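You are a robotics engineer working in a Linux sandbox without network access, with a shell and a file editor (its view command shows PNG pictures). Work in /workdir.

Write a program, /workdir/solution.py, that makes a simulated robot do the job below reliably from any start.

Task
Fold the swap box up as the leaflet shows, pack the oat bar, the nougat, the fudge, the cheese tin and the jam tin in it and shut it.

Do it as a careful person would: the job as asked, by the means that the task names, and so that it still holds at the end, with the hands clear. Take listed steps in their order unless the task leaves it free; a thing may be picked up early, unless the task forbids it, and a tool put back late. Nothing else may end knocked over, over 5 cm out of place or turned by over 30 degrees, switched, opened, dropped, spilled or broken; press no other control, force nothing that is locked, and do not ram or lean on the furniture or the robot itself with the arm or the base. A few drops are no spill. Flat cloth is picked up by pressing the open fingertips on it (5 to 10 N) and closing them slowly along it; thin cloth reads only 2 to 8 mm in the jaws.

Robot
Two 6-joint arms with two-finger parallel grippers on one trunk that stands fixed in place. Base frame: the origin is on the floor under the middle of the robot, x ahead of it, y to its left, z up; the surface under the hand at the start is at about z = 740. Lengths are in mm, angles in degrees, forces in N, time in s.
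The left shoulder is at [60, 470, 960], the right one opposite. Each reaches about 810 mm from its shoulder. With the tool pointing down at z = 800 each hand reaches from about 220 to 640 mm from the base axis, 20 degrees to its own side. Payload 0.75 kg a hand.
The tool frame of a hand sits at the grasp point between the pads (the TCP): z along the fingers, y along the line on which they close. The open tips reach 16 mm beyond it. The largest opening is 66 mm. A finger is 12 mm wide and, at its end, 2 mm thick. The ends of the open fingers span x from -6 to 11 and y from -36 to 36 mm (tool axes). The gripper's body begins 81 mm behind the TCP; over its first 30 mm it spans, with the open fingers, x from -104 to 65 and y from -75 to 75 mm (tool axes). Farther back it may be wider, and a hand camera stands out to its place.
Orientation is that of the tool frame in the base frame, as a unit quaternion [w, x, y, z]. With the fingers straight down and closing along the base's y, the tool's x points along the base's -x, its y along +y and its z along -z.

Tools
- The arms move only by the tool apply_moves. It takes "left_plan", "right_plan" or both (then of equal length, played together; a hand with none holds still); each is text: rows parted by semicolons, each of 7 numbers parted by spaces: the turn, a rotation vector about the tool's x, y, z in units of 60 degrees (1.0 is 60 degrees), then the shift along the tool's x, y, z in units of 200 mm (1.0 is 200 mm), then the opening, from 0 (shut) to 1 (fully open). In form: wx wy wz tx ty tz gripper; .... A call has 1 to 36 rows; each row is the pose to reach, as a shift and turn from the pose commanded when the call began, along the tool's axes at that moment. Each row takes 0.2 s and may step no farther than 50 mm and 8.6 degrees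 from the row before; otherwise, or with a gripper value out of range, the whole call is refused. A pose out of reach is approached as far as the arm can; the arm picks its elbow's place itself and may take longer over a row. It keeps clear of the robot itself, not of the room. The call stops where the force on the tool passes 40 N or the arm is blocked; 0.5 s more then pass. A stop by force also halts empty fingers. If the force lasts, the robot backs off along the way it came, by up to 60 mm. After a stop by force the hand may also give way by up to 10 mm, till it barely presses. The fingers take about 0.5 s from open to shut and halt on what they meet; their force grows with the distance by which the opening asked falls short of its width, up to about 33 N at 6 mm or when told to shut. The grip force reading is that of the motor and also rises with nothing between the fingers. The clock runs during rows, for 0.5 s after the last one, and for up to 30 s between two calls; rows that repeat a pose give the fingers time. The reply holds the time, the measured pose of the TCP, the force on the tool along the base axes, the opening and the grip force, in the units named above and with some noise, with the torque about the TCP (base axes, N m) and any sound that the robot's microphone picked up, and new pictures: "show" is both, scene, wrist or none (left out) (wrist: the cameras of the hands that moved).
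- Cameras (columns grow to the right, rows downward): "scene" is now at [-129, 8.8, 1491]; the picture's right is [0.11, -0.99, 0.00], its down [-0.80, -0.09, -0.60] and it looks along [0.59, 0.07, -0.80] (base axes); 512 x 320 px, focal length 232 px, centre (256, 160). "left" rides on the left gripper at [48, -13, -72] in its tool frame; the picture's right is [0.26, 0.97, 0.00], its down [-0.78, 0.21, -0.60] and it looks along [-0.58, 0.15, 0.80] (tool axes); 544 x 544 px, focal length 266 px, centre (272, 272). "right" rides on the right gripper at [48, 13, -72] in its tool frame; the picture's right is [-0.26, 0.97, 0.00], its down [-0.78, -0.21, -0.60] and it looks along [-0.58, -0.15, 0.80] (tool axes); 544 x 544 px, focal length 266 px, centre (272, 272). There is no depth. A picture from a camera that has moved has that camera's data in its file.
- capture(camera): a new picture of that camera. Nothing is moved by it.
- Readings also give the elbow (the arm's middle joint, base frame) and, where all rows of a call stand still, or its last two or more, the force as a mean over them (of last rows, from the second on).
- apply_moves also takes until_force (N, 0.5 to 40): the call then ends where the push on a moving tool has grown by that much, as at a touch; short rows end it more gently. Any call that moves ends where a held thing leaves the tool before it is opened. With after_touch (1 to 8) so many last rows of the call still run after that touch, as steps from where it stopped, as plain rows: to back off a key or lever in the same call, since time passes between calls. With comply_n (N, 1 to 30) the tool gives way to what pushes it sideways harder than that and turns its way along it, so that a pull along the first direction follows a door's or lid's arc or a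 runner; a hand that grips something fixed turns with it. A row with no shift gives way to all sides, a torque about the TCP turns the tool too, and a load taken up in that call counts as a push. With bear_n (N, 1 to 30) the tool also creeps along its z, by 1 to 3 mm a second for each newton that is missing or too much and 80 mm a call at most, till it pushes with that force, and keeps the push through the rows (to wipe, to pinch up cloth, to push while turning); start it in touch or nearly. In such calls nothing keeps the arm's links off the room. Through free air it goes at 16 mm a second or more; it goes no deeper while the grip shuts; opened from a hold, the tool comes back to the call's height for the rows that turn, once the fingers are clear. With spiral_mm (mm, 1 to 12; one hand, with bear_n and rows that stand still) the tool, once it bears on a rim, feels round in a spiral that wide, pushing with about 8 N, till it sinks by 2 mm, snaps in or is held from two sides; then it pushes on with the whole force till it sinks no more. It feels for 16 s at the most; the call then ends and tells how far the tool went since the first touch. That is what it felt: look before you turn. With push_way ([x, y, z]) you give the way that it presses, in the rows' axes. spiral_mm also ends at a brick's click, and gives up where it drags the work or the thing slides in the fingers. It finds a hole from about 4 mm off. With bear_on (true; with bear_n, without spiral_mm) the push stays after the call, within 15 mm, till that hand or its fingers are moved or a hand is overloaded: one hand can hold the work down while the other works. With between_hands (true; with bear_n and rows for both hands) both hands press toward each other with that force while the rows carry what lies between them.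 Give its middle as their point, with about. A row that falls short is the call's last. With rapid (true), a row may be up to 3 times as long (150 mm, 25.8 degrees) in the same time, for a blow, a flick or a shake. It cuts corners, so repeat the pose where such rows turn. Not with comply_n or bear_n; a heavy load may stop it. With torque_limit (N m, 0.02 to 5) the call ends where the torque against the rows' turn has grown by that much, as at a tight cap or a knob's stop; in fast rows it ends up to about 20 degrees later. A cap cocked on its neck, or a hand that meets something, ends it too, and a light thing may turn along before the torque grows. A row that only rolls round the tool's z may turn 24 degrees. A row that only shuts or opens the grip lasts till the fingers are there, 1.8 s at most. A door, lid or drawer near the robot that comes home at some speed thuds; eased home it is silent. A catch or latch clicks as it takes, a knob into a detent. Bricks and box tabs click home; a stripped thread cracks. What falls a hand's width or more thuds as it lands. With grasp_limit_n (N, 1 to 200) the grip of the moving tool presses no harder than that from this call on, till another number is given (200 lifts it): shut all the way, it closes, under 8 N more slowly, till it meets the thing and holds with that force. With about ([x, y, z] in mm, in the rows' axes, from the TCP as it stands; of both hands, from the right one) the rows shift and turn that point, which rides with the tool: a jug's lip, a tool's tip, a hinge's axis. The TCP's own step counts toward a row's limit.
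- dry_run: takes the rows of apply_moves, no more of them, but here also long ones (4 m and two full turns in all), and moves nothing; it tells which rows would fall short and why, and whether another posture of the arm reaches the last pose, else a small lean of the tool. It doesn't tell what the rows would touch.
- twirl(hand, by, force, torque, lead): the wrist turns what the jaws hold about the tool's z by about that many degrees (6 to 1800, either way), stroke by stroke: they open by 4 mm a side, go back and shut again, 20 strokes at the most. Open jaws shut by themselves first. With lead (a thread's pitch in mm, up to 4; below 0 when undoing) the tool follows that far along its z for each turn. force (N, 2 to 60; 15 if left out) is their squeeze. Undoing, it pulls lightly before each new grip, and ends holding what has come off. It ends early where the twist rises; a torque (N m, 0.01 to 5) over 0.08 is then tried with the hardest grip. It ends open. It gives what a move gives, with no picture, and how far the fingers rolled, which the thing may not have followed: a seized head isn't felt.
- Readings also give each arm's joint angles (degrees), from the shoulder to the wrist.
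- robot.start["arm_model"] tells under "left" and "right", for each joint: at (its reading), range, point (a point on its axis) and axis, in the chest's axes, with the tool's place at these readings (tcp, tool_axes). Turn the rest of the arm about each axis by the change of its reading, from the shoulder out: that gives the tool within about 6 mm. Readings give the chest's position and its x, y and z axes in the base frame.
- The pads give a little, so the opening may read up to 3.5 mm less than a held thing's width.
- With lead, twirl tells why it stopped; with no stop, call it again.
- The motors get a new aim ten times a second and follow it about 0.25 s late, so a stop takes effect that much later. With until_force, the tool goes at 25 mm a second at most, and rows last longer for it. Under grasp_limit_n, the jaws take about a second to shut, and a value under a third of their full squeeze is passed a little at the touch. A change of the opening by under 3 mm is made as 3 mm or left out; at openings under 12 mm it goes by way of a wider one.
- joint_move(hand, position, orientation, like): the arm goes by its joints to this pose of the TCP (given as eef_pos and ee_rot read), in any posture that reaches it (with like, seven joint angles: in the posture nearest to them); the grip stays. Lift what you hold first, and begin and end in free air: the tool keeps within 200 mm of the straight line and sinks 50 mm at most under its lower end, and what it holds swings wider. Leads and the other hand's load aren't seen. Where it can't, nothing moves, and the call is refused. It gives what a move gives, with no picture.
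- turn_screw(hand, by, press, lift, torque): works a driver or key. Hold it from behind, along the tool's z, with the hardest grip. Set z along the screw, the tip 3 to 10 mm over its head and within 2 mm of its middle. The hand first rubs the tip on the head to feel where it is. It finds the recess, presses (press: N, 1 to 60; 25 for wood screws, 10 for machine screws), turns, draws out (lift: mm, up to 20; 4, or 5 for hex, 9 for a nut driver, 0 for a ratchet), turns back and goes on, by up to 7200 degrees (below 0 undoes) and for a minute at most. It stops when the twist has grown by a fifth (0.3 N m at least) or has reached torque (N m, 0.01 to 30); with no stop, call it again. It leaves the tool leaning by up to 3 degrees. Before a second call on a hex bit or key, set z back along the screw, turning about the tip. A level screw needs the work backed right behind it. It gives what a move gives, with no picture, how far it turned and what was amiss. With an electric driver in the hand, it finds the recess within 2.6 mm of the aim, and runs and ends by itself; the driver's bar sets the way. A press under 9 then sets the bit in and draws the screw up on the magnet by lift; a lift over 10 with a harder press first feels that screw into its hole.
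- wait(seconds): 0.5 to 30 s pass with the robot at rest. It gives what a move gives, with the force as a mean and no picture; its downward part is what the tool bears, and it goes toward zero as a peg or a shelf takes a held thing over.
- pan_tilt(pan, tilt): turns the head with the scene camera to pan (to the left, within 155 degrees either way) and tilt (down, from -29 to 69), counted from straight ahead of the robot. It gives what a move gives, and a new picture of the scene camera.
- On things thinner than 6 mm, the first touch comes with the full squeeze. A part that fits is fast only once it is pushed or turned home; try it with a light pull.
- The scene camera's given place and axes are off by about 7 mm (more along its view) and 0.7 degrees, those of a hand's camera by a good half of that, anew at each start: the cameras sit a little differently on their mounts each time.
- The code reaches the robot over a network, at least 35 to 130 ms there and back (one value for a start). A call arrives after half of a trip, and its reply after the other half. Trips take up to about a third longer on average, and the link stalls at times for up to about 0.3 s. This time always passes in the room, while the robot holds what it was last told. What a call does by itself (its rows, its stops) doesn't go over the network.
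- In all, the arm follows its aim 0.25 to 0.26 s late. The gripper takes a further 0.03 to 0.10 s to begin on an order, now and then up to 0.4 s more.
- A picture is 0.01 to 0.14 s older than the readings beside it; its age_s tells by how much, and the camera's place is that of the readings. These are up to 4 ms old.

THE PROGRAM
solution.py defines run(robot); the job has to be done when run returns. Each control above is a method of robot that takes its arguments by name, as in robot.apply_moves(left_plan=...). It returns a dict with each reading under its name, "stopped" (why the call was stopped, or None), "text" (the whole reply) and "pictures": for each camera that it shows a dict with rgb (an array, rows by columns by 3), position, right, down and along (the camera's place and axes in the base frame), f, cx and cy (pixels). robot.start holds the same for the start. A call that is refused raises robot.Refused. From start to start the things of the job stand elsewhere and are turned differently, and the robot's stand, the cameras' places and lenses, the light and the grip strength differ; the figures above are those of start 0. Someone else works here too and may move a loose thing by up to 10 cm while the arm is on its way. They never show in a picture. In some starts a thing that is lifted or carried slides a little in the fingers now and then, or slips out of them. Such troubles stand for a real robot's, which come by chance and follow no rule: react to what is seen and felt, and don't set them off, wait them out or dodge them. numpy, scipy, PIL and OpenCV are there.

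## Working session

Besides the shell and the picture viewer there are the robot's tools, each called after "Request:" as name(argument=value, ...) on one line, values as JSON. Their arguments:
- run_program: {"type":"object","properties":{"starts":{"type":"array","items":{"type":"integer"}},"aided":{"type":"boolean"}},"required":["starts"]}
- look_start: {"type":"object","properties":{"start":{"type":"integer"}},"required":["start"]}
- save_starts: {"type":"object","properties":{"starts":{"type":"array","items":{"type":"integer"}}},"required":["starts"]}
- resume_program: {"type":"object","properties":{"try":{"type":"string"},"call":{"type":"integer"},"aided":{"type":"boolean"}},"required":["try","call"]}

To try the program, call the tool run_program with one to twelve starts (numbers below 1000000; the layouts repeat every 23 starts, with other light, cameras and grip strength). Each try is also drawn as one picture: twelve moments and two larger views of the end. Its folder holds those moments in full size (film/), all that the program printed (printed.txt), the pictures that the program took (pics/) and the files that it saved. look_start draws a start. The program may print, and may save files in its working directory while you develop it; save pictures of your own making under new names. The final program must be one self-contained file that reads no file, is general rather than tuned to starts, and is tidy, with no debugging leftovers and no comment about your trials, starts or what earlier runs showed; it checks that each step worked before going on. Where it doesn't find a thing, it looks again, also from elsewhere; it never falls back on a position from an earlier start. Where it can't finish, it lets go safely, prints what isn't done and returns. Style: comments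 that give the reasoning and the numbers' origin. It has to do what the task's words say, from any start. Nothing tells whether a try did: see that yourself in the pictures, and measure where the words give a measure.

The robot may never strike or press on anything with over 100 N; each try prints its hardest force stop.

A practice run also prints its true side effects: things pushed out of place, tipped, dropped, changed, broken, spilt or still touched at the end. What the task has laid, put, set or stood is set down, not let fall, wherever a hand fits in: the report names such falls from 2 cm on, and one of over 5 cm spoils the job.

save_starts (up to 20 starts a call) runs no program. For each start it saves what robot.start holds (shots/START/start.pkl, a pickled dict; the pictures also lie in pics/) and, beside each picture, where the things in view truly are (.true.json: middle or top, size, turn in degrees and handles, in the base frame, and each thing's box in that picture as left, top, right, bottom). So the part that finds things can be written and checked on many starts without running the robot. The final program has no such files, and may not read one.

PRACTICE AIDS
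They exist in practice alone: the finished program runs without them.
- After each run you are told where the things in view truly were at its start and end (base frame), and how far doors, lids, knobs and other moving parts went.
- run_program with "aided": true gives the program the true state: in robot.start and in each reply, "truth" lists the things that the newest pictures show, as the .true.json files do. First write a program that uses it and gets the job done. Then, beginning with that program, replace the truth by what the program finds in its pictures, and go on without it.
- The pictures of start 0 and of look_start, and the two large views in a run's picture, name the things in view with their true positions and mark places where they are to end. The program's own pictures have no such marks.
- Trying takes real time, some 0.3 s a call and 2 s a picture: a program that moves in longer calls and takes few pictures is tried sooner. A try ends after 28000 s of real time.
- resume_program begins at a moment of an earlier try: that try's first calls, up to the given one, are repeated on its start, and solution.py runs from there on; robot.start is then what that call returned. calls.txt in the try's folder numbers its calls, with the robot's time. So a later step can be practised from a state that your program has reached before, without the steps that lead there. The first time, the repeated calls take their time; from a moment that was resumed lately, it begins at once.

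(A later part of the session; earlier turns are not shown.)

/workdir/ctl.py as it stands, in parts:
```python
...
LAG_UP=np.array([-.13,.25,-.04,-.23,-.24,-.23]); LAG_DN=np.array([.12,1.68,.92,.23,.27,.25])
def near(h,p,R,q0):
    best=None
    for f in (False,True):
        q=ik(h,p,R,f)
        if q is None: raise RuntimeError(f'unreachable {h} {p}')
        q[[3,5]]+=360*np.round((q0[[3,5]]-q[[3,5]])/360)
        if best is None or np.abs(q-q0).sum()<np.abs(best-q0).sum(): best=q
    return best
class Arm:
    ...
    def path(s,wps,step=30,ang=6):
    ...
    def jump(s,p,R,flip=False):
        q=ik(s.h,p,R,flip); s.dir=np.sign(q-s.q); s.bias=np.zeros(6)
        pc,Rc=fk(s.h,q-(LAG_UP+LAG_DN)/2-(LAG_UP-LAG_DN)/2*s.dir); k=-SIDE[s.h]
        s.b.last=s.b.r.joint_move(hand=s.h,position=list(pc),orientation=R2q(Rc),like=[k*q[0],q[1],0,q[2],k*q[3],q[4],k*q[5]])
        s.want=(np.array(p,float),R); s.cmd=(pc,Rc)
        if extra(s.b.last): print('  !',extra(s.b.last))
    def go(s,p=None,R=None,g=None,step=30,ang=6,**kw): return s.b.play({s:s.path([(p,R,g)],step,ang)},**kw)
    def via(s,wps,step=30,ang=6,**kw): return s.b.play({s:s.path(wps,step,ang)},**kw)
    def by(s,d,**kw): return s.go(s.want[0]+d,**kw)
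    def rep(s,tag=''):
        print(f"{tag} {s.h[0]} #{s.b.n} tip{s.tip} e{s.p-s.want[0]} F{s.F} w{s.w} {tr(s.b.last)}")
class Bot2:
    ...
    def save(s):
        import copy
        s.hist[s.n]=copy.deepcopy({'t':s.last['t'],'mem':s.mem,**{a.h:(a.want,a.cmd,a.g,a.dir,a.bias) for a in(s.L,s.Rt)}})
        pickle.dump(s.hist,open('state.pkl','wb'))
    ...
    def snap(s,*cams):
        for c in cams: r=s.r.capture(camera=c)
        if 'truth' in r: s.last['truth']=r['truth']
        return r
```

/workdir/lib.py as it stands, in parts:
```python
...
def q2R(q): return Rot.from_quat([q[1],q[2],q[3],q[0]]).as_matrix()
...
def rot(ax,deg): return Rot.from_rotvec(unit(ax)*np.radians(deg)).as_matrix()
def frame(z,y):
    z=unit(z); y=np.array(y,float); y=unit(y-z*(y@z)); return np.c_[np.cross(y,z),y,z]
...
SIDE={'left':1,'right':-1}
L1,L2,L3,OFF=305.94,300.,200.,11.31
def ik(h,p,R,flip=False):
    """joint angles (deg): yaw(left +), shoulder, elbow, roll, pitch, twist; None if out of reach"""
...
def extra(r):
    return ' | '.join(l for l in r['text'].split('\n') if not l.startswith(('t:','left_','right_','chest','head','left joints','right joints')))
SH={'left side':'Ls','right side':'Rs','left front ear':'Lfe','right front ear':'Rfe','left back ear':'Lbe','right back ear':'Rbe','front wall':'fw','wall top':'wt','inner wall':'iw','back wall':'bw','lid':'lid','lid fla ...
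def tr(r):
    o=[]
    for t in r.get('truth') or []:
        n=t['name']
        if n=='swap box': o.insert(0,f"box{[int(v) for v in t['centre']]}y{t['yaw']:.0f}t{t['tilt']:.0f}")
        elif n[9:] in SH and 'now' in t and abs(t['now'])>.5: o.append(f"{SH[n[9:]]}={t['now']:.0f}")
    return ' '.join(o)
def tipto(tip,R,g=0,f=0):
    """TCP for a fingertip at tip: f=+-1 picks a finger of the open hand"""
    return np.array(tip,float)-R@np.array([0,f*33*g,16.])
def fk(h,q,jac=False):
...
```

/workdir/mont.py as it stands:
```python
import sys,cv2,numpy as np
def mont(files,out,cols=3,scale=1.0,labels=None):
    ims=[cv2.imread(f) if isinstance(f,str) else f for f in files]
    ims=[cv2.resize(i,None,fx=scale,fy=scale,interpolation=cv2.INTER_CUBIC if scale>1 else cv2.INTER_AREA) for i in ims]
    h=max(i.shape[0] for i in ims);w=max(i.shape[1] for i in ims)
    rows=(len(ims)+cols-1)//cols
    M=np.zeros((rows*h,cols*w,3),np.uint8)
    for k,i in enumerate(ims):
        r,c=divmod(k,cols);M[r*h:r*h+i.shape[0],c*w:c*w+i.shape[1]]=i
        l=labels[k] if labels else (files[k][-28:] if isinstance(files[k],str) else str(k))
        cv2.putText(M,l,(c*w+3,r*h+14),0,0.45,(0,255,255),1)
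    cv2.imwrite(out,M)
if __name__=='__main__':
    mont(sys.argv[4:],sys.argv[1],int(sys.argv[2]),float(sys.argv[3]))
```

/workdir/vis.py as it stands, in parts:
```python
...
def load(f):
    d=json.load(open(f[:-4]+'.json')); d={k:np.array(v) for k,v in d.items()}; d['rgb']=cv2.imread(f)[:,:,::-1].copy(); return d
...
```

```bash
cd /workdir; head -16 runs/009_start0/printed.txt | cut -c1-330; python3 - <<'E'
from lib import *
L=pickle.load(open('runs/009_start0/log.pkl','rb'))
for l in L[:6]+L[25:30]: print(l[0][0],l[1],l[3],l[4])
E
```

```text
rail y, cam near [232. -60. 740.] [220. -60. 744.]
rail x [244. -60. 740.] [220. -60. 812.]
rail x lean10 [268. -60. 740.] [220. -60. 824.]
rail x lean20 [280. -60. 740.] [220. -60. 832.]
rail x lean10 side30 [268. -60. 740.] [220. -60. 828.]
rail y, cam far [340. -60. 740.] [220. -60. 840.]
rail y lean20 [268. -60. 740.] [220. -60. 784.]
right hand would fall short: row 13, 14, 15, 16, 17, 18, 19, 20, 21, 22, 23, 24, 25, 26, 27, 28, 29, 30, 31 (row 13: the arm would meet the robot's body; short by 5.0 mm and 0.0 degrees; no clear posture reaches the last pose from here)
  ! 6 stops so far: 1, the hardest at 47 N | stopped in row 1 (left hand): the force on the tool passed its limit at 47 N (the readings are from after the stop); the commanded pose is now the measured one
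  ! 7 stops so far: 1, the hardest at 47 N
  ! 8 stops so far: 2, the hardest at 50 N | stopped in row 1 (left hand): the force on the tool passed its limit at 50 N (the readings are from after the stop); the commanded pose is now the measured one
  ! 9 stops so far: 3, the hardest at 50 N | stopped in row 1 (left hand): the force on the tool passed its limit at 48 N (the readings are from after the stop); the commanded pose is now the measured one
  ! 10 stops so far: 4, the hardest at 50 N | stopped in row 1 (left hand): the force on the tool passed its limit at 50 N (the readings are from after the stop); the commanded pose is now the measured one
  ! 11 stops so far: 4, the hardest at 50 N
  ! 12 stops so far: 5, the hardest at 50 N | stopped in row 1 (left hand): the force on the tool passed its limit at 41 N (the readings are from after the stop); the commanded pose is now the measured one
  ! 13 stops so far: 5, the hardest at 50 N
[302.7 482.3 756.6] [302.7 482.3 756.6] [-1.1 -1.1  4.3] [-0.05, 0.05, 0.0]
[299.9 481.1 753.8] [302.7 482.4 756.5] [-0.8  0.2 19.2] [0.0, 0.45, 0.04]
[302.7 482.3 756.6] [302.7 482.3 756.6] [-0.8 -1.4  8.1] [0.02, 0.08, -0.05]
[302.5 482.3 756.7] [302.5 482.3 756.7] [-2.8 -0.7  7.6] [-0.01, -0.07, 0.0]
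[302.4 482.2 756.7] [302.4 482.2 756.7] [-1.5 -0.3  8.5] [-0.01, -0.01, -0.02]
[299.9 478.8 752.4] [302.4 482.4 756.6] [-4.5  2.9 27.3] [-0.02, 0.61, -0.03]
[251.  259.5 757.1] [251.  259.5 757.1] [0.8 0.2 0.6] [-0.25, 0.12, -0.03]
[251.1 259.2 757.2] [251.1 259.2 757.2] [-1.1  2.1  5. ] [0.14, 0.06, 0.02]
[251.  259.2 757.2] [251.  259.2 757.2] [-1.8  2.   4.7] [0.12, 0.01, 0.05]
[251.  259.3 757.2] [251.  259.3 757.2] [0.  1.4 1. ] [-0.23, 0.08, 0.01]
[250.9 259.4 757.3] [250.9 259.4 757.3] [0.5 1.3 3.5] [0.1, 0.07, 0.04]
```

```bash
cd /workdir
python3 - <<'E'
from lib import *
from ctl import *
np.set_printoptions(precision=2)
L=pickle.load(open('runs/009_start0/log.pkl','rb'))
for l in L:
    if np.linalg.norm(l[0][0]-l[1])>.01 and l[3][2]>12:
        q=ik('left',l[1],l[2]); qc=near('left',*l[0],q); print((q-qc)[:5],(fk('left',q,True).T@np.r_[l[3],l[4]])[:5])
# earlier press
R=frame([0.1,-0.4,-1],[0,1,0]); q=ik('left',tipto([438.8,113.9,744.3],R),R); qw=ik('left',tipto([431,118.3,730.2],R),R); print(q-qw+LAG_UP,fk('left',q,True).T@np.r_[-10.8,9.6,23.1,0,0,0])
s=open('lib.py').read().replace("'right joints')))","'right joints','stops so')))");open('lib.py','w').write(s)
E
python3 - <<'E'
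s=open('/workdir/ctl.py').read()
s=s.replace("    def by(s,d,**kw)","""    def load(s,F):
        q=near(s.h,*s.want,s.q); s.bias=np.degrees(fk(s.h,q,True).T@np.r_[F,0,0,0]/KP)
    def by(s,d,**kw)""").replace("def near(","KP=np.array([600,400,400,60,100,60.])\ndef near(")
open('/workdir/ctl.py','w').write(s)
E
cat > solution.py <<'E'
import sys,os; sys.path.insert(0,'/workdir')
from ctl import *
def run(robot):
    b=Bot2(robot); L,Rr=b.L,b.Rt
    B=rot([0,0,1],7); O=np.array([438,59,740.])
    W=lambda u,v,z:O+B@np.array([u,v,z])
    D=lambda u,v,z:B@np.array([u,v,z],float)
    RL=frame([0.0,-0.4,-1],[0,1,0])
    L.jump(tipto(W(20,60,100),RL),RL); L.go(tipto(W(20,60,20),RL),g=0); L.rep('above')
    L.go(tipto(W(20,60,1),RL),step=10); L.rep('touch'); L.load([0,0,-8]); L.go(); L.rep('press')
    RR=frame(D(0.17,0.2,-1),D(-1,0,0))
    T=lambda u,v,z:tipto(W(u,v,z),RR,1,1)
    Rr.jump(T(-170,-30,120),RR); Rr.go(T(-170,-30,20),g=1); Rr.rep('above')
    Rr.go(T(-170,-30,-2),step=8); Rr.rep('down'); b.snap('right')
    for u in (-160,-150,-145,-140):
        Rr.go(T(u,-30,0),step=5); Rr.rep('push')
    b.snap('right')
    for z in (3,6,10,15):
        Rr.go(T(-140,-30,z),step=5); Rr.rep('lift')
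    b.snap('right','scene')
    L.rep('end')
E
```

```text
[ 0.27 -0.42 -0.51  0.01  0.82] [ 0.1  -4.06 -1.32 -0.01  0.53]
[ 0.73 -0.8  -0.53  0.25  1.34] [ 0.73 -5.12 -0.39  0.23  1.26]
[ 0.32 -0.79 -0.25 -0.05  0.6 ] [-0.03 -5.22 -0.48 -0.06  1.11]
[-0.18 -1.09  0.49 -2.76  1.09] [-1.33 -3.71  4.48 -0.44  2.2 ]
[ 0.71 -1.8   0.22  2.05 -0.33] [ 0.91 -5.78  3.08  0.71  1.07]
[ 1.5  -3.43 -0.39  6.22 -2.56] [-0.06 -1.69  3.23  0.64  0.25]
[ 0.03 -0.48 -2.33  2.27  2.46 -2.97] [-0.16 -8.95 -0.68 -0.22  1.64 -0.  ]
```

Request:
run_program(starts=[0], aided=true)

```text
start 0: the program ran to its end; ended at 16 s after 19 calls; force stops 0; side effects: swap box is still touched; picture: runs/010_start0/film.png
truly, at the start (base frame, mm): swap box middle [438.0, 59.0, 741.0], turned 7.0 degrees; oat bar middle [308.0, -228.0, 749.0], turned -107.0 degrees; swap box inside top [438.0, 61.0, 743.0], turned 7.0 degrees; nougat middle [391.0, -214.0, 749.0], turned -106.0 degrees; fudge middle [455.0, -247.0, 748.0], turned -93.0 degrees; cheese tin middle [252.0, -349.0, 749.0], turned -81.0 degrees; jam tin middle [475.0, -328.0, 749.0], turned -88.0 degrees; swap box left side middle [313.0, 44.0, 741.0], turned to 0.0 degrees (shut 90.0, open 0.0); swap box left front ear middle [327.0, -73.0, 741.0], turned to -0.0 degrees (shut 90.0, open 0.0); swap box front wall middle [452.0, -56.0, 741.0], turned to -0.0 degrees (shut 90.0, open 0.0); swap box wall top middle [455.0, -84.0, 741.0], turned to -0.0 degrees (shut 90.0, open 0.0); swap box left back ear middle [299.0, 159.0, 741.0], turned to 0.0 degrees (shut 90.0, open 0.0); swap box inner wall middle [459.0, -111.0, 741.0], turned to 0.0 degrees (shut 90.0, open 0.0); swap box back wall middle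 [424.0, 175.0, 741.0], turned to -0.0 degrees (shut 90.0, open 0.0); swap box right side middle [563.0, 74.0, 741.0], turned to 0.0 degrees (shut 90.0, open 0.0); swap box right front ear middle [577.0, -42.0, 741.0], turned to -0.0 degrees (shut 90.0, open 0.0)
truly, at the end (base frame, mm): swap box middle [442.0, 57.0, 741.0], turned 7.0 degrees; oat bar middle [308.0, -228.0, 749.0], turned -107.0 degrees; swap box inside top [441.0, 59.0, 743.0], turned 7.0 degrees; nougat middle [391.0, -214.0, 749.0], turned -106.0 degrees; fudge middle [455.0, -247.0, 748.0], turned -93.0 degrees; cheese tin middle [252.0, -349.0, 749.0], turned -81.0 degrees; swap box left side middle [316.0, 41.0, 742.0], turned to 0.1 degrees (shut 90.0, open 0.0); swap box back wall middle [427.0, 173.0, 741.0], turned to 0.1 degrees (shut 90.0, open 0.0); swap box left front ear middle [332.0, -75.0, 742.0], turned to 0.0 degrees (shut 90.0, open 0.0); swap box right back ear middle [552.0, 188.0, 742.0], turned to 0.1 degrees (shut 90.0, open 0.0); swap box right side middle [567.0, 73.0, 742.0], turned to 0.1 degrees (shut 90.0, open 0.0); swap box front wall middle [456.0, -58.0, 742.0], turned to 0.1 degrees (shut 90.0, open 0.0); swap box left back ear middle [302.0, 156.0, 742.0], turned to 0.1 degrees (shut 90.0, open 0.0); swap box wall top middle [460.0, -86.0, 742.0], turned to -0.0 degrees (shut 90.0, open 0.0); swap box lid middle [413.0, 283.0, 742.0], turned to -0.0 degrees (shut 90.0, open 0.0); swap box inner wall middle [464.0, -113.0, 742.0], turned to -0.0 degrees (shut 90.0, open 0.0)
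truly, parts that move: swap box left side turns from 90 (shut) to 0 (open) degrees: 0 at the start, 0 to 0.1 on the way, 0.1 at the end; swap box left front ear turns from 90 (shut) to 0 (open) degrees: -0 at the start, -0 to -0 on the way, 0 at the end; swap box front wall turns from 90 (shut) to 0 (open) degrees: -0 at the start, -0 to 0.1 on the way, 0.1 at the end; swap box wall top turns from 90 (shut) to 0 (open) degrees: -0 at the start, -0 to -0 on the way, -0 at the end; swap box left back ear turns from 90 (shut) to 0 (open) degrees: 0 at the start, 0 to 0.1 on the way, 0.1 at the end; swap box inner wall turns from 90 (shut) to 0 (open) degrees: 0 at the start, 0 to 0 on the way, -0 at the end; swap box back wall turns from 90 (shut) to 0 (open) degrees: -0 at the start, -0 to 0.1 on the way, 0.1 at the end; swap box right side turns from 90 (shut) to 0 (open) degrees: 0 at the start, 0 to 0.1 on the way, 0.1 at the end
above l #2 tip[451.7 122.6 758.2] e[ 1.2  1.6 -1.8] F[-0.4 -0.1  3.2] w0.0 box[438, 59, 741]y7t0
touch l #3 tip[451.6 122.6 743.5] e[1.1 1.6 2.5] F[-5.3  4.8  9. ] w0.0 box[439, 59, 741]y7t0
press l #4 tip[452.9 121.4 743.4] e[2.3 0.5 2.3] F[-2.3  2.9 15.4] w0.0 box[440, 57, 741]y7t0
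above r #6 tip[303.2  11.5 765.9] e[-2.1  0.1  0.6] F[1.1 1.1 3. ] w65.9 box[440, 57, 741]y7t0
down r #7 tip[303.1  11.3 747.9] e[-2.2 -0.   4.6] F[-3.6 -6.2 13.1] w65.9 box[440, 57, 741]y7t0
push r #8 tip[305.6  15.1 747.8] e[-9.6  2.6  2.5] F[ -9.6 -15.3  12.3] w65.9 box[440, 57, 741]y7t0
push r #9 tip[309.8  18.4 747.4] e[-15.2   4.6   2.1] F[-11.9 -14.7  12.6] w65.9 box[440, 57, 741]y7t0
push r #10 tip[313.4  21.3 747.1] e[-16.5   6.8   1.8] F[-13.1 -15.8  12.6] w65.9 box[440, 57, 741]y7t0
push r #11 tip[319.7  23.3 747.4] e[-15.2   8.2   2.1] F[-11.1 -11.5   8.3] w65.9 box[440, 57, 741]y7t0
lift r #12 tip[326.9  21.4 749.5] e[-8.   6.3  1.2] F[-6.  -5.4 -1.6] w65.9 box[441, 57, 741]y7t0
lift r #13 tip[327.1  21.2 749.8] e[-7.8  6.1 -1.5] F[-2.9 -0.7 -4.6] w65.9 box[442, 57, 741]y7t0
lift r #14 tip[327.4  19.5 749.6] e[-7.5  4.5 -5.7] F[-0.5  5.  -6.4] w65.9 box[442, 57, 741]y7t0
lift r #15 tip[337.8  15.6 756.8] e[ 2.7  0.6 -3.5] F[ 4.4  7.7 -5.8] w65.9 box[442, 57, 741]y7t0
end l #15 tip[454.1 121.1 743.7] e[3.5 0.3 2.6] F[-2.2  2.1 15.5] w0.0 box[442, 57, 741]y7t0
```

```bash
cd /workdir; ls runs/010_start0/pics | grep png | tr '\n' ' '; python3 mont.py /tmp/a.png 3 1 runs/010_start0/pics/0{0[1-9],[1-9]?}_right.png
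```

```text
000_left.png 000_right.png 000_scene.png 009_right.png 015_right.png 020_right.png 021_scene.png 
```

View /tmp/a.png

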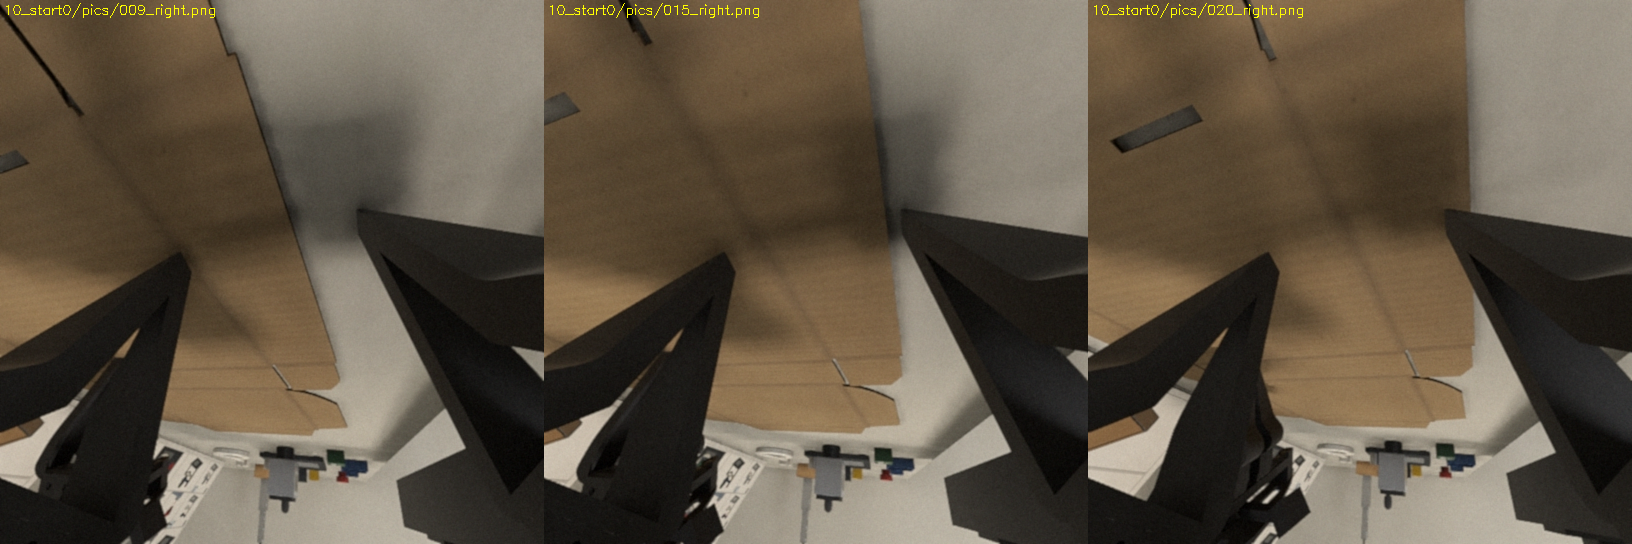

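```bash
cd /workdir; sed -i 's/abs(t\[.now.\])>.5: o.append(f"{SH\[n\[9:\]\]}={t\[.now.\]:.0f}")/abs(t["now"])>.7: o.append(f"{SH[n[9:]]}={t[chr(110)+chr(111)+chr(119)]:.0f}")/' lib.py; cat > solution.py <<'E'
import sys,os; sys.path.insert(0,'/workdir')
from ctl import *
def run(robot):
    b=Bot2(robot); L,Rr=b.L,b.Rt
    B=rot([0,0,1],7); O=np.array([438,59,740.])
    W=lambda u,v,z:O+B@np.array([u,v,z])
    D=lambda u,v,z:B@np.array([u,v,z],float)
    RL=frame([0.0,-0.4,-1],[0,1,0])
    L.jump(tipto(W(20,60,100),RL),RL); L.go(tipto(W(20,60,20),RL),g=0)
    L.go(tipto(W(20,60,1),RL),step=10); L.load([0,0,-14]); L.go(); L.rep('press')
    O+=[3,-2,0]
    RR=frame(D(0.4,0.0,-1),D(-1,0,0))
    T=lambda u,v,z:tipto(W(u,v,z),RR,1,1)
    def rep(t): print(t,B.T@(Rr.p+Rr.R@[0,33,16]-O),Rr.F,tr(b.last))
    Rr.jump(T(-156,-20,120),RR); Rr.go(T(-156,-20,20),g=1); rep('above')
    Rr.go(T(-156,-20,1),step=8); rep('down'); b.snap('right')
    for u in (-150,-143,-136,-130):
        Rr.go(T(u,-20,2),step=5); rep('push')
    b.snap('right')
    for z in (4,6,8,10,13,16,20):
        Rr.go(T(-130,-20,z),step=5); rep('lift')
    b.snap('right','scene')
    L.rep('end')
E
```

```text
(no output)
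```

Request:
run_program(starts=[0], aided=true)

```text
start 0: the program ran to its end; ended at 18 s after 22 calls; force stops 0; side effects: swap box is still touched; picture: runs/011_start0/film.png
truly, at the start (base frame, mm): swap box middle [438.0, 59.0, 741.0], turned 7.0 degrees; oat bar middle [308.0, -228.0, 749.0], turned -107.0 degrees; swap box inside top [438.0, 61.0, 743.0], turned 7.0 degrees; nougat middle [391.0, -214.0, 749.0], turned -106.0 degrees; fudge middle [455.0, -247.0, 748.0], turned -93.0 degrees; cheese tin middle [252.0, -349.0, 749.0], turned -81.0 degrees; jam tin middle [475.0, -328.0, 749.0], turned -88.0 degrees; swap box left side middle [313.0, 44.0, 741.0], turned to 0.0 degrees (shut 90.0, open 0.0); swap box left front ear middle [327.0, -73.0, 741.0], turned to -0.0 degrees (shut 90.0, open 0.0); swap box front wall middle [452.0, -56.0, 741.0], turned to -0.0 degrees (shut 90.0, open 0.0); swap box wall top middle [455.0, -84.0, 741.0], turned to -0.0 degrees (shut 90.0, open 0.0); swap box left back ear middle [299.0, 159.0, 741.0], turned to 0.0 degrees (shut 90.0, open 0.0); swap box inner wall middle [459.0, -111.0, 741.0], turned to 0.0 degrees (shut 90.0, open 0.0); swap box back wall middle [424.0, 175.0, 741.0], turned to -0.0 degrees (shut 90.0, open 0.0); swap box right side middle [563.0, 74.0, 741.0], turned to 0.0 degrees (shut 90.0, open 0.0); swap box right front ear middle [577.0, -42.0, 741.0], turned to -0.0 degrees (shut 90.0, open 0.0)
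truly, at the end (base frame, mm): swap box middle [443.0, 60.0, 741.0], turned 7.0 degrees; oat bar middle [308.0, -228.0, 749.0], turned -107.0 degrees; swap box inside top [443.0, 61.0, 743.0], turned 7.0 degrees; nougat middle [391.0, -214.0, 749.0], turned -106.0 degrees; fudge middle [455.0, -247.0, 748.0], turned -93.0 degrees; cheese tin middle [252.0, -349.0, 749.0], turned -81.0 degrees; swap box left side middle [318.0, 44.0, 742.0], turned to 0.6 degrees (shut 90.0, open 0.0); swap box back wall middle [429.0, 175.0, 741.0], turned to 0.1 degrees (shut 90.0, open 0.0); swap box left front ear middle [332.0, -72.0, 742.0], turned to -0.0 degrees (shut 90.0, open 0.0); swap box right back ear middle [554.0, 190.0, 742.0], turned to 0.1 degrees (shut 90.0, open 0.0); swap box right side middle [568.0, 75.0, 742.0], turned to 0.1 degrees (shut 90.0, open 0.0); swap box front wall middle [457.0, -56.0, 742.0], turned to -0.0 degrees (shut 90.0, open 0.0); swap box left back ear middle [304.0, 159.0, 742.0], turned to 0.1 degrees (shut 90.0, open 0.0); swap box lid middle [415.0, 285.0, 742.0], turned to -0.1 degrees (shut 90.0, open 0.0); swap box wall top middle [461.0, -83.0, 742.0], turned to 0.0 degrees (shut 90.0, open 0.0); swap box inner wall middle [464.0, -111.0, 742.0], turned to 0.0 degrees (shut 90.0, open 0.0)
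truly, parts that move: swap box left side turns from 90 (shut) to 0 (open) degrees: 0 at the start, 0 to 5.2 on the way, 0.6 at the end; swap box left front ear turns from 90 (shut) to 0 (open) degrees: -0 at the start, -0 to -0 on the way, -0 at the end; swap box front wall turns from 90 (shut) to 0 (open) degrees: -0 at the start, -0 to -0 on the way, -0 at the end; swap box wall top turns from 90 (shut) to 0 (open) degrees: -0 at the start, -0 to -0 on the way, 0 at the end; swap box left back ear turns from 90 (shut) to 0 (open) degrees: 0 at the start, 0 to 0.1 on the way, 0.1 at the end; swap box inner wall turns from 90 (shut) to 0 (open) degrees: 0 at the start, 0 to 0 on the way, 0 at the end; swap box back wall turns from 90 (shut) to 0 (open) degrees: -0 at the start, -0 to 0.1 on the way, 0.1 at the end; swap box right side turns from 90 (shut) to 0 (open) degrees: 0 at the start, 0 to 0.1 on the way, 0.1 at the end
press l #4 tip[452.  122.1 743.3] e[1.5 1.2 2.2] F[-3.8  4.8 23. ] w0.0 box[439, 58, 741]y7t0
above [-158.8  -19.9   19.5] [-0.6 -0.6  2.4] box[439, 58, 741]y7t0
down [-158.4  -19.6    2.6] [-1.9 -2.4  8.4] box[439, 58, 741]y7t0
push [-156.2  -17.6    2.8] [ -7.7 -14.8   9.3] box[439, 58, 741]y7t0
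push [-153.8  -15.9    2.4] [ -8.  -13.7   9.1] box[439, 58, 741]y7t0
push [-151.5  -14.5    2.4] [-11.7 -18.6  10.1] box[439, 58, 741]y7t0
push [-150.7  -13.2    2.5] [-14.4 -21.4  11.5] box[440, 58, 741]y7t0
lift [-148.8  -12.3    3. ] [-10.7 -13.1   1.6] box[442, 59, 741]y7t0
lift [-148.1  -12.3    3. ] [-8.  -7.  -2.3] box[442, 60, 741]y7t0 Ls=1
lift [-147.8  -12.3    3.1] [-3.8  2.  -2.8] box[443, 60, 741]y7t0 Ls=1
lift [-147.7  -12.2    3.3] [-2.6  6.4 -5.5] box[443, 60, 741]y7t0 Ls=1
lift [-147.6  -12.3    3.8] [-2.7  6.8 -7.2] box[443, 60, 741]y7t0 Ls=2
lift [-147.6  -12.3    6.8] [-0.1 10.1 -7.6] box[443, 60, 741]y7t0 Ls=5
lift [-130.4  -20.1   17. ] [ 3.8  6.8 -5.9] box[443, 60, 741]y7t0
end l #18 tip[455.8 123.8 743.6] e[5.2 2.9 2.5] F[-4.1  4.3 20.1] w0.0 box[443, 60, 741]y7t0
```

```bash
cd /workdir; python3 - <<'E'
s=open('/workdir/ctl.py').read()
s=s.replace("{'t':s.last['t'],'mem':s.mem,","{'t':s.last['t'],'mem':s.mem,'read':{k:v for k,v in s.last.items() if k not in('pictures','text')},")
open('/workdir/ctl.py','w').write(s)
s=open('solution.py').read()
s=s[:s.index("    for u in (-150")]+'''    for u in (-145,-130,-115):
        Rr.go(T(u,-20,3),step=5); rep('push')
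    for z in (6,9,12,16,20):
        Rr.go(T(-115,-20,z),step=5); rep('lift')
    b.snap('right')
    for u,z in [(-125,25),(-140,25),(-160,25),(-125,30),(-110,35),(-100,35),(-135,30),(-160,30),(-100,35),(-85,35),(-160,30),(-100,35),(-70,28),(-100,35),(-150,35)]:
        Rr.go(T(u,-20,z),step=8); rep('fold')
    b.snap('right','scene')
    L.rep('end')
'''
open('solution.py','w').write(s)
E
```

```text
(no output)
```

Request:
run_program(starts=[0], aided=true)

```text
start 0: the program ran to its end; ended at 38 s after 34 calls; force stops 0; side effects: swap box is still touched; picture: runs/012_start0/film.png
truly, at the start (base frame, mm): swap box middle [438.0, 59.0, 741.0], turned 7.0 degrees; oat bar middle [308.0, -228.0, 749.0], turned -107.0 degrees; swap box inside top [438.0, 61.0, 743.0], turned 7.0 degrees; nougat middle [391.0, -214.0, 749.0], turned -106.0 degrees; fudge middle [455.0, -247.0, 748.0], turned -93.0 degrees; cheese tin middle [252.0, -349.0, 749.0], turned -81.0 degrees; jam tin middle [475.0, -328.0, 749.0], turned -88.0 degrees; swap box left side middle [313.0, 44.0, 741.0], turned to 0.0 degrees (shut 90.0, open 0.0); swap box left front ear middle [327.0, -73.0, 741.0], turned to -0.0 degrees (shut 90.0, open 0.0); swap box front wall middle [452.0, -56.0, 741.0], turned to -0.0 degrees (shut 90.0, open 0.0); swap box wall top middle [455.0, -84.0, 741.0], turned to -0.0 degrees (shut 90.0, open 0.0); swap box left back ear middle [299.0, 159.0, 741.0], turned to 0.0 degrees (shut 90.0, open 0.0); swap box inner wall middle [459.0, -111.0, 741.0], turned to 0.0 degrees (shut 90.0, open 0.0); swap box back wall middle [424.0, 175.0, 741.0], turned to -0.0 degrees (shut 90.0, open 0.0); swap box right side middle [563.0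, 74.0, 741.0], turned to 0.0 degrees (shut 90.0, open 0.0); swap box right front ear middle [577.0, -42.0, 741.0], turned to -0.0 degrees (shut 90.0, open 0.0)
truly, at the end (base frame, mm): swap box middle [451.0, 66.0, 741.0], turned 7.0 degrees; oat bar middle [308.0, -228.0, 749.0], turned -107.0 degrees; swap box inside top [451.0, 68.0, 743.0], turned 7.0 degrees; nougat middle [391.0, -214.0, 749.0], turned -106.0 degrees; fudge middle [455.0, -247.0, 748.0], turned -93.0 degrees; cheese tin middle [252.0, -349.0, 749.0], turned -81.0 degrees; jam tin middle [475.0, -328.0, 749.0], turned -88.0 degrees; swap box back wall middle [436.0, 181.0, 741.0], turned to 0.1 degrees (shut 90.0, open 0.0); swap box left side middle [326.0, 50.0, 742.0], turned to 0.4 degrees (shut 90.0, open 0.0); swap box left front ear middle [341.0, -66.0, 742.0], turned to -0.0 degrees (shut 90.0, open 0.0); swap box right back ear middle [561.0, 197.0, 742.0], turned to 0.2 degrees (shut 90.0, open 0.0); swap box right side middle [576.0, 82.0, 742.0], turned to 0.2 degrees (shut 90.0, open 0.0); swap box left back ear middle [311.0, 165.0, 742.0], turned to 0.1 degrees (shut 90.0, open 0.0); swap box lid middle [422.0, 291.0, 742.0], turned to -0.1 degrees (shut 90.0, open 0.0); swap box front wall middle [466.0, -49.0, 742.0], turned to 0.0 degrees (shut 90.0, open 0.0); swap box wall top middle [469.0, -77.0, 742.0], turned to -0.0 degrees (shut 90.0, open 0.0)
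truly, parts that move: swap box left side turns from 90 (shut) to 0 (open) degrees: 0 at the start, 0 to 6.2 on the way, 0.4 at the end; swap box left front ear turns from 90 (shut) to 0 (open) degrees: -0 at the start, -0 to -0 on the way, -0 at the end; swap box front wall turns from 90 (shut) to 0 (open) degrees: -0 at the start, -0 to 0.1 on the way, 0 at the end; swap box wall top turns from 90 (shut) to 0 (open) degrees: -0 at the start, -0 to -0 on the way, -0 at the end; swap box left back ear turns from 90 (shut) to 0 (open) degrees: 0 at the start, 0 to 0.1 on the way, 0.1 at the end; swap box inner wall turns from 90 (shut) to 0 (open) degrees: 0 at the start, 0 to 0 on the way, -0 at the end; swap box back wall turns from 90 (shut) to 0 (open) degrees: -0 at the start, -0 to 0.1 on the way, 0.1 at the end; swap box right side turns from 90 (shut) to 0 (open) degrees: 0 at the start, 0 to 0.2 on the way, 0.2 at the end
press l #4 tip[452.2 122.1 743.3] e[1.6 1.2 2.2] F[-4.9  5.1 21.1] w0.0 box[439, 58, 741]y7t0
above [-158.4  -19.9   19.3] [-1.4 -0.6  4.1] box[439, 58, 741]y7t0
down [-158.4  -19.4    2.7] [-2.1 -2.8  8.6] box[439, 58, 741]y7t0
push [-151.9  -16.6    2.6] [ -5.8 -11.8   3.7] box[439, 58, 741]y7t0
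push [-150.5  -14.9    2.3] [-13.6 -21.9  12.9] box[440, 59, 741]y7t0
push [-145.2   -8.9    2.1] [-17.1 -22.6  13.3] box[445, 63, 741]y6t0
lift [-139.6   -7.6    6.3] [-11.8 -12.6   0.3] box[450, 66, 741]y7t0 Ls=5
lift [-139.2   -7.5    6.4] [-10.2  -8.3  -0.7] box[450, 66, 741]y7t0 Ls=5
lift [-139.    -7.5    6.3] [-8.3 -5.4 -4.2] box[451, 66, 741]y7t0 Ls=5
lift [-138.8   -7.5    6.4] [-6.2  2.1 -5.7] box[451, 66, 741]y7t0 Ls=5
lift [-138.5   -7.7    7.6] [-1.  12.1 -8.8] box[451, 66, 741]y7t0 Ls=6
fold [-126.2  -23.8   18. ] [ 6.9 14.6 -4.3] box[451, 66, 741]y7t0
fold [-141.5  -21.9   19.2] [ 5.2 13.  -4.8] box[451, 66, 741]y7t0
fold [-160.9  -21.7   19.4] [ 5.3 13.9 -4.5] box[451, 66, 741]y7t0
fold [-125.6  -21.5   29.6] [ -5.  -11.4   2.6] box[451, 66, 741]y7t0
fold [-110.5  -21.    32.6] [ -5.4 -12.    1.5] box[451, 66, 741]y7t0
fold [-100.3  -21.1   33.1] [ -5.9 -12.    1.6] box[451, 66, 741]y7t0
fold [-136.3  -21.6   24.9] [ 6.  13.9 -4.3] box[451, 66, 741]y7t0
fold [-159.7  -23.1   23.9] [ 4.5 13.7 -5.6] box[451, 66, 741]y7t0
fold [-100.1  -20.3   32.4] [ -5.7 -11.6   2.1] box[451, 66, 741]y7t0
fold [-84.2 -22.1  33.4] [ -6.4 -12.2   1.4] box[451, 66, 741]y7t0
fold [-159.8  -20.    24.8] [ 4.9 13.4 -4.3] box[451, 66, 741]y7t0
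fold [-100.3  -21.    33.6] [ -5.4 -13.4   1.9] box[451, 66, 741]y7t0
fold [-71.2 -21.8  25.9] [ -7.7 -12.4   1.3] box[451, 66, 741]y7t0
fold [-101.   -22.2   28.5] [ 7.3 15.9 -4.3] box[451, 66, 741]y7t0
fold [-150.1  -22.6   29.5] [ 5.2 13.2 -4.3] box[451, 66, 741]y7t0
end l #30 tip[463.4 130.2 743.8] e[12.6  9.3  2.7] F[ 1.   2.5 17.6] w0.0 box[451, 66, 741]y7t0
```

```bash
cd /workdir; python3 - <<'E'
from ctl import *
np.set_printoptions(precision=2)
data=[]
for s in (0,4):
  for l in pickle.load(open(f'runs/007_start{s}/log.pkl','rb')):
    for h in SIDE: data.append((h,ik(h,l[h][0],l[h][1]),ik(h,l[h][2],l[h][3]),np.r_[l[h][4],l[h][6]],0))
for k,v in pickle.load(open('runs/012_start0/state.pkl','rb')).items():
    for h in SIDE:
        if h=='right' and k<6: continue
        r=v['read']; q=ik(h,r[h+'_eef_pos'],q2R(r[h+'_ee_rot'])); data.append((h,near(h,*v[h][1],q),q,np.r_[r[h+'_force'],r[h+'_moment']],1))
for sel in (0,1):
  D=[d for d in data if d[4]==sel]
  T=np.array([fk(h,q,True).T@w for h,qc,q,w,_ in D]); E=np.array([q-qc for h,qc,q,w,_ in D])
  print(np.corrcoef(T.T,E.T)[:6,6:]); print(T.std(0),E.std(0))
  if sel: 
    for d,t,e in zip(D,T,E):
        if d[0]=='right': print(t,e,d[2].round())
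E
```

```text
[[ 0.13  0.01 -0.01  0.08  0.03 -0.01]
 [ 0.01  0.34  0.34 -0.02 -0.27  0.  ]
 [ 0.06 -0.76  0.88 -0.02 -0.48 -0.01]
 [ 0.01 -0.02  0.02  0.06 -0.04 -0.03]
 [ 0.07 -0.87  0.81 -0.03 -0.38 -0.01]
 [-0.17  0.01 -0.01  0.52 -0.01 -0.28]]
[0.59 0.78 2.22 0.21 1.36 0.04] [0.18 0.68 0.5  0.36 0.33 0.39]
[[ 0.85  0.2  -0.28  0.29  0.26 -0.17]
 [-0.18  0.87  0.72  0.88  0.25 -0.62]
 [ 0.09  0.34  0.89  0.7   0.23 -0.61]
 [ 0.41  0.62  0.68  0.91  0.44 -0.72]
 [ 0.24 -0.33  0.62  0.17  0.1  -0.31]
 [-0.7   0.25 -0.27 -0.17 -0.16  0.42]]
[1.18 4.79 3.36 0.62 1.77 0.07] [0.95 1.34 0.67 0.52 0.36 0.37]
[ 0.47 -1.87 -0.65  0.02  0.27  0.01] [ 0.17  0.25  0.13 -0.    0.37  0.12] [ 70.  46.  75. -25.  52. -13.]
[ 0.2  -3.65 -0.87  0.03  0.83  0.02] [ 0.18 -0.04  0.23  0.11  0.43  0.01] [ 70.  48.  75. -26.  50. -12.]
[-0.01  0.31  3.3   0.37  2.2  -0.09] [ 0.88  0.29  0.89  0.04 -0.07 -0.11] [ 69.  49.  73. -25.  50. -14.]
[ 1.44 -2.04  5.17  1.    4.53 -0.33] [ 2.15 -0.03  1.47  0.53  0.69 -1.35] [ 69.  50.  71. -24.  52. -17.]
[ 3.01 -1.99  5.48  1.43  4.79 -0.32] [ 3.15 -0.07  1.54  0.93  0.8  -1.15] [ 69.  51.  68. -23.  53. -19.]
[ 2.64  3.05  5.41  1.54  2.97 -0.07] [ 2.63  1.78  0.4   1.22  1.15 -0.84] [ 68.  51.  67. -22.  54. -19.]
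[ 3.01  2.73  4.17  1.4   2.08 -0.1 ] [ 2.6   2.16  0.27  1.15  0.92 -0.74] [ 68.  51.  67. -22.  54. -19.]
[ 2.91  3.87  3.88  1.34  1.29 -0.1 ] [ 2.55  2.4   0.47  1.08  0.36 -0.58] [ 68.  51.  67. -22.  53. -19.]
[ 3.83  3.26  1.76  1.36 -0.23 -0.07] [ 2.59  2.85  0.41  0.81  0.08 -0.21] [ 68.  51.  67. -22.  54. -19.]
[ 3.86  2.83 -1.1   1.01 -2.37 -0.01] [ 2.54  3.14  0.43  0.72 -0.17  0.15] [ 68.  51.  67. -22.  54. -19.]
[ 0.64 -0.21 -3.83 -0.25 -2.8   0.04] [-0.3   2.23  0.28  0.42 -0.18 -0.4 ] [ 66.  49.  70. -23.  53. -18.]
[ 0.81  0.48 -3.01 -0.11 -2.35  0.03] [-0.13  2.18  0.16  0.3   0.11 -0.14] [ 68.  47.  72. -24.  53. -16.]
[ 0.76  0.05 -3.6  -0.21 -2.59  0.04] [-0.18  2.24  0.01  0.36  0.17 -0.24] [ 70.  45.  76. -25.  52. -13.]
[-0.66  0.35  3.    0.14  2.11 -0.04] [ 0.03  0.23  0.97  0.1   0.01 -0.24] [ 67.  47.  69. -23.  54. -19.]
[-0.83  0.98  3.38  0.16  2.25 -0.  ] [ 0.03  0.6   0.66  0.12  0.06 -0.24] [ 65.  49.  66. -22.  56. -21.]
[-0.65  1.01  3.4   0.21  2.32 -0.05] [ 0.01  0.57  0.61  0.13  0.14 -0.28] [ 64.  50.  64. -22.  57. -22.]
[ 0.74  0.08 -3.47 -0.2  -2.59  0.02] [-0.09  2.19 -0.    0.21  0.31 -0.19] [ 68.  47.  71. -24.  54. -17.]
[ 1.11  0.82 -3.06 -0.04 -2.48  0.04] [-0.27  2.18  0.29 -0.02 -0.03 -0.04] [ 70.  45.  76. -25.  52. -13.]
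[-0.65  0.64  3.11  0.15  2.22 -0.03] [ 0.05  0.46  1.03 -0.09 -0.56  0.2 ] [ 64.  50.  64. -22.  56. -22.]
[-0.68  1.15  3.46  0.18  2.38 -0.03] [-0.14  0.12  1.48 -0.07 -0.72  0.06] [ 63.  51.  61. -21.  57. -24.]
[ 0.81  0.17 -3.33 -0.13 -2.45  0.06] [-0.12  2.7  -0.96  0.36  0.83 -0.65] [ 70.  45.  75. -25.  53. -14.]
[-1.31  0.98  3.62  0.02  2.54 -0.07] [-0.04  0.32  1.01  0.23 -0.32 -0.28] [ 64.  50.  64. -22.  56. -22.]
[-0.26  1.4   3.62  0.34  2.49 -0.  ] [-0.02  0.1   1.58  0.13 -0.61 -0.09] [ 62.  54.  57. -21.  58. -26.]
[ 1.19 -0.19 -3.87 -0.1  -3.09  0.03] [-0.19  2.48 -0.36  0.43  0.63 -0.63] [ 64.  51.  64. -22.  57. -22.]
[ 0.75  0.29 -3.19 -0.19 -2.39  0.03] [-0.18  2.31 -0.11  0.09  0.45 -0.41] [ 69.  45.  74. -24.  54. -15.]
```

```bash
cd /workdir
python3 - <<'E'
from ctl import *
np.set_printoptions(precision=2)
rows=[]
for s in (0,4):
  L=pickle.load(open(f'runs/007_start{s}/log.pkl','rb'))
  for h in SIDE:
    qc=np.array([ik(h,l[h][0],l[h][1]) for l in L]); qm=np.array([ik(h,l[h][2],l[h][3]) for l in L])
    for i in range(1,len(L)):
        q=qm[i]; re=L1*np.sin(np.radians(q[1]+OFF)); rw=L2*np.sin(np.radians(q[1]+q[2])); rt=np.hypot(*(L[i][h][2][:2]-[60,470*SIDE[h]]))-re-rw
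        rows.append(np.r_[qm[i]-qc[i],qm[i]-qm[i-1],1,re/300,rw/300,rt/300,q[1]])
A=np.array(rows)
for j,cols in ((1,[12,13,14,15]),(2,[12,14,15])):
    for sg in (1,-1):
        m=A[:,6+j]*sg>.4; X=A[m][:,cols]; k=np.linalg.lstsq(X,A[m,j],rcond=None)[0]; print(j,sg,m.sum(),k,np.std(X@k-A[m,j]),A[m,j].std())
print(np.percentile(A[:,-1],[5,50,95]))
s=open('solution.py').read()
s=s[:s.index("    for u in (-145")]+'''    Rr.go(T(-151,-20,3),step=5); rep('push')
    for k in (2,4,5.5):
        Rr.bias[0]=-k; Rr.go(); rep('bias')
    for z in (6,9,12,16,20):
        Rr.go(T(-151,-20,z),step=5); rep('lift')
    b.snap('right'); Rr.bias[0]=0
    for u,z in [(-125,25),(-140,25),(-160,25),(-125,30),(-110,35),(-100,35),(-135,30),(-160,30),(-100,35),(-85,35),(-160,30),(-100,35),(-70,28),(-100,35),(-150,35)]:
        Rr.go(T(u,-20,z),step=8); rep('fold')
    b.snap('right','scene')
    L.rep('end')
'''
open('solution.py','w').write(s)
E
```

```text
1 1 132 [ 0.13  0.35 -0.16  0.09] 0.14744816663146237 0.1505433528830154
1 -1 147 [0.02 1.35 1.13 0.3 ] 0.16017779626341266 0.2737055367153045
2 1 191 [-0.28  0.28  0.1 ] 0.21591203522703065 0.2165683683377098
2 -1 198 [0.07 0.98 0.07] 0.24675643632879699 0.2551681447465146
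[ 8.77 21.99 35.01]
```

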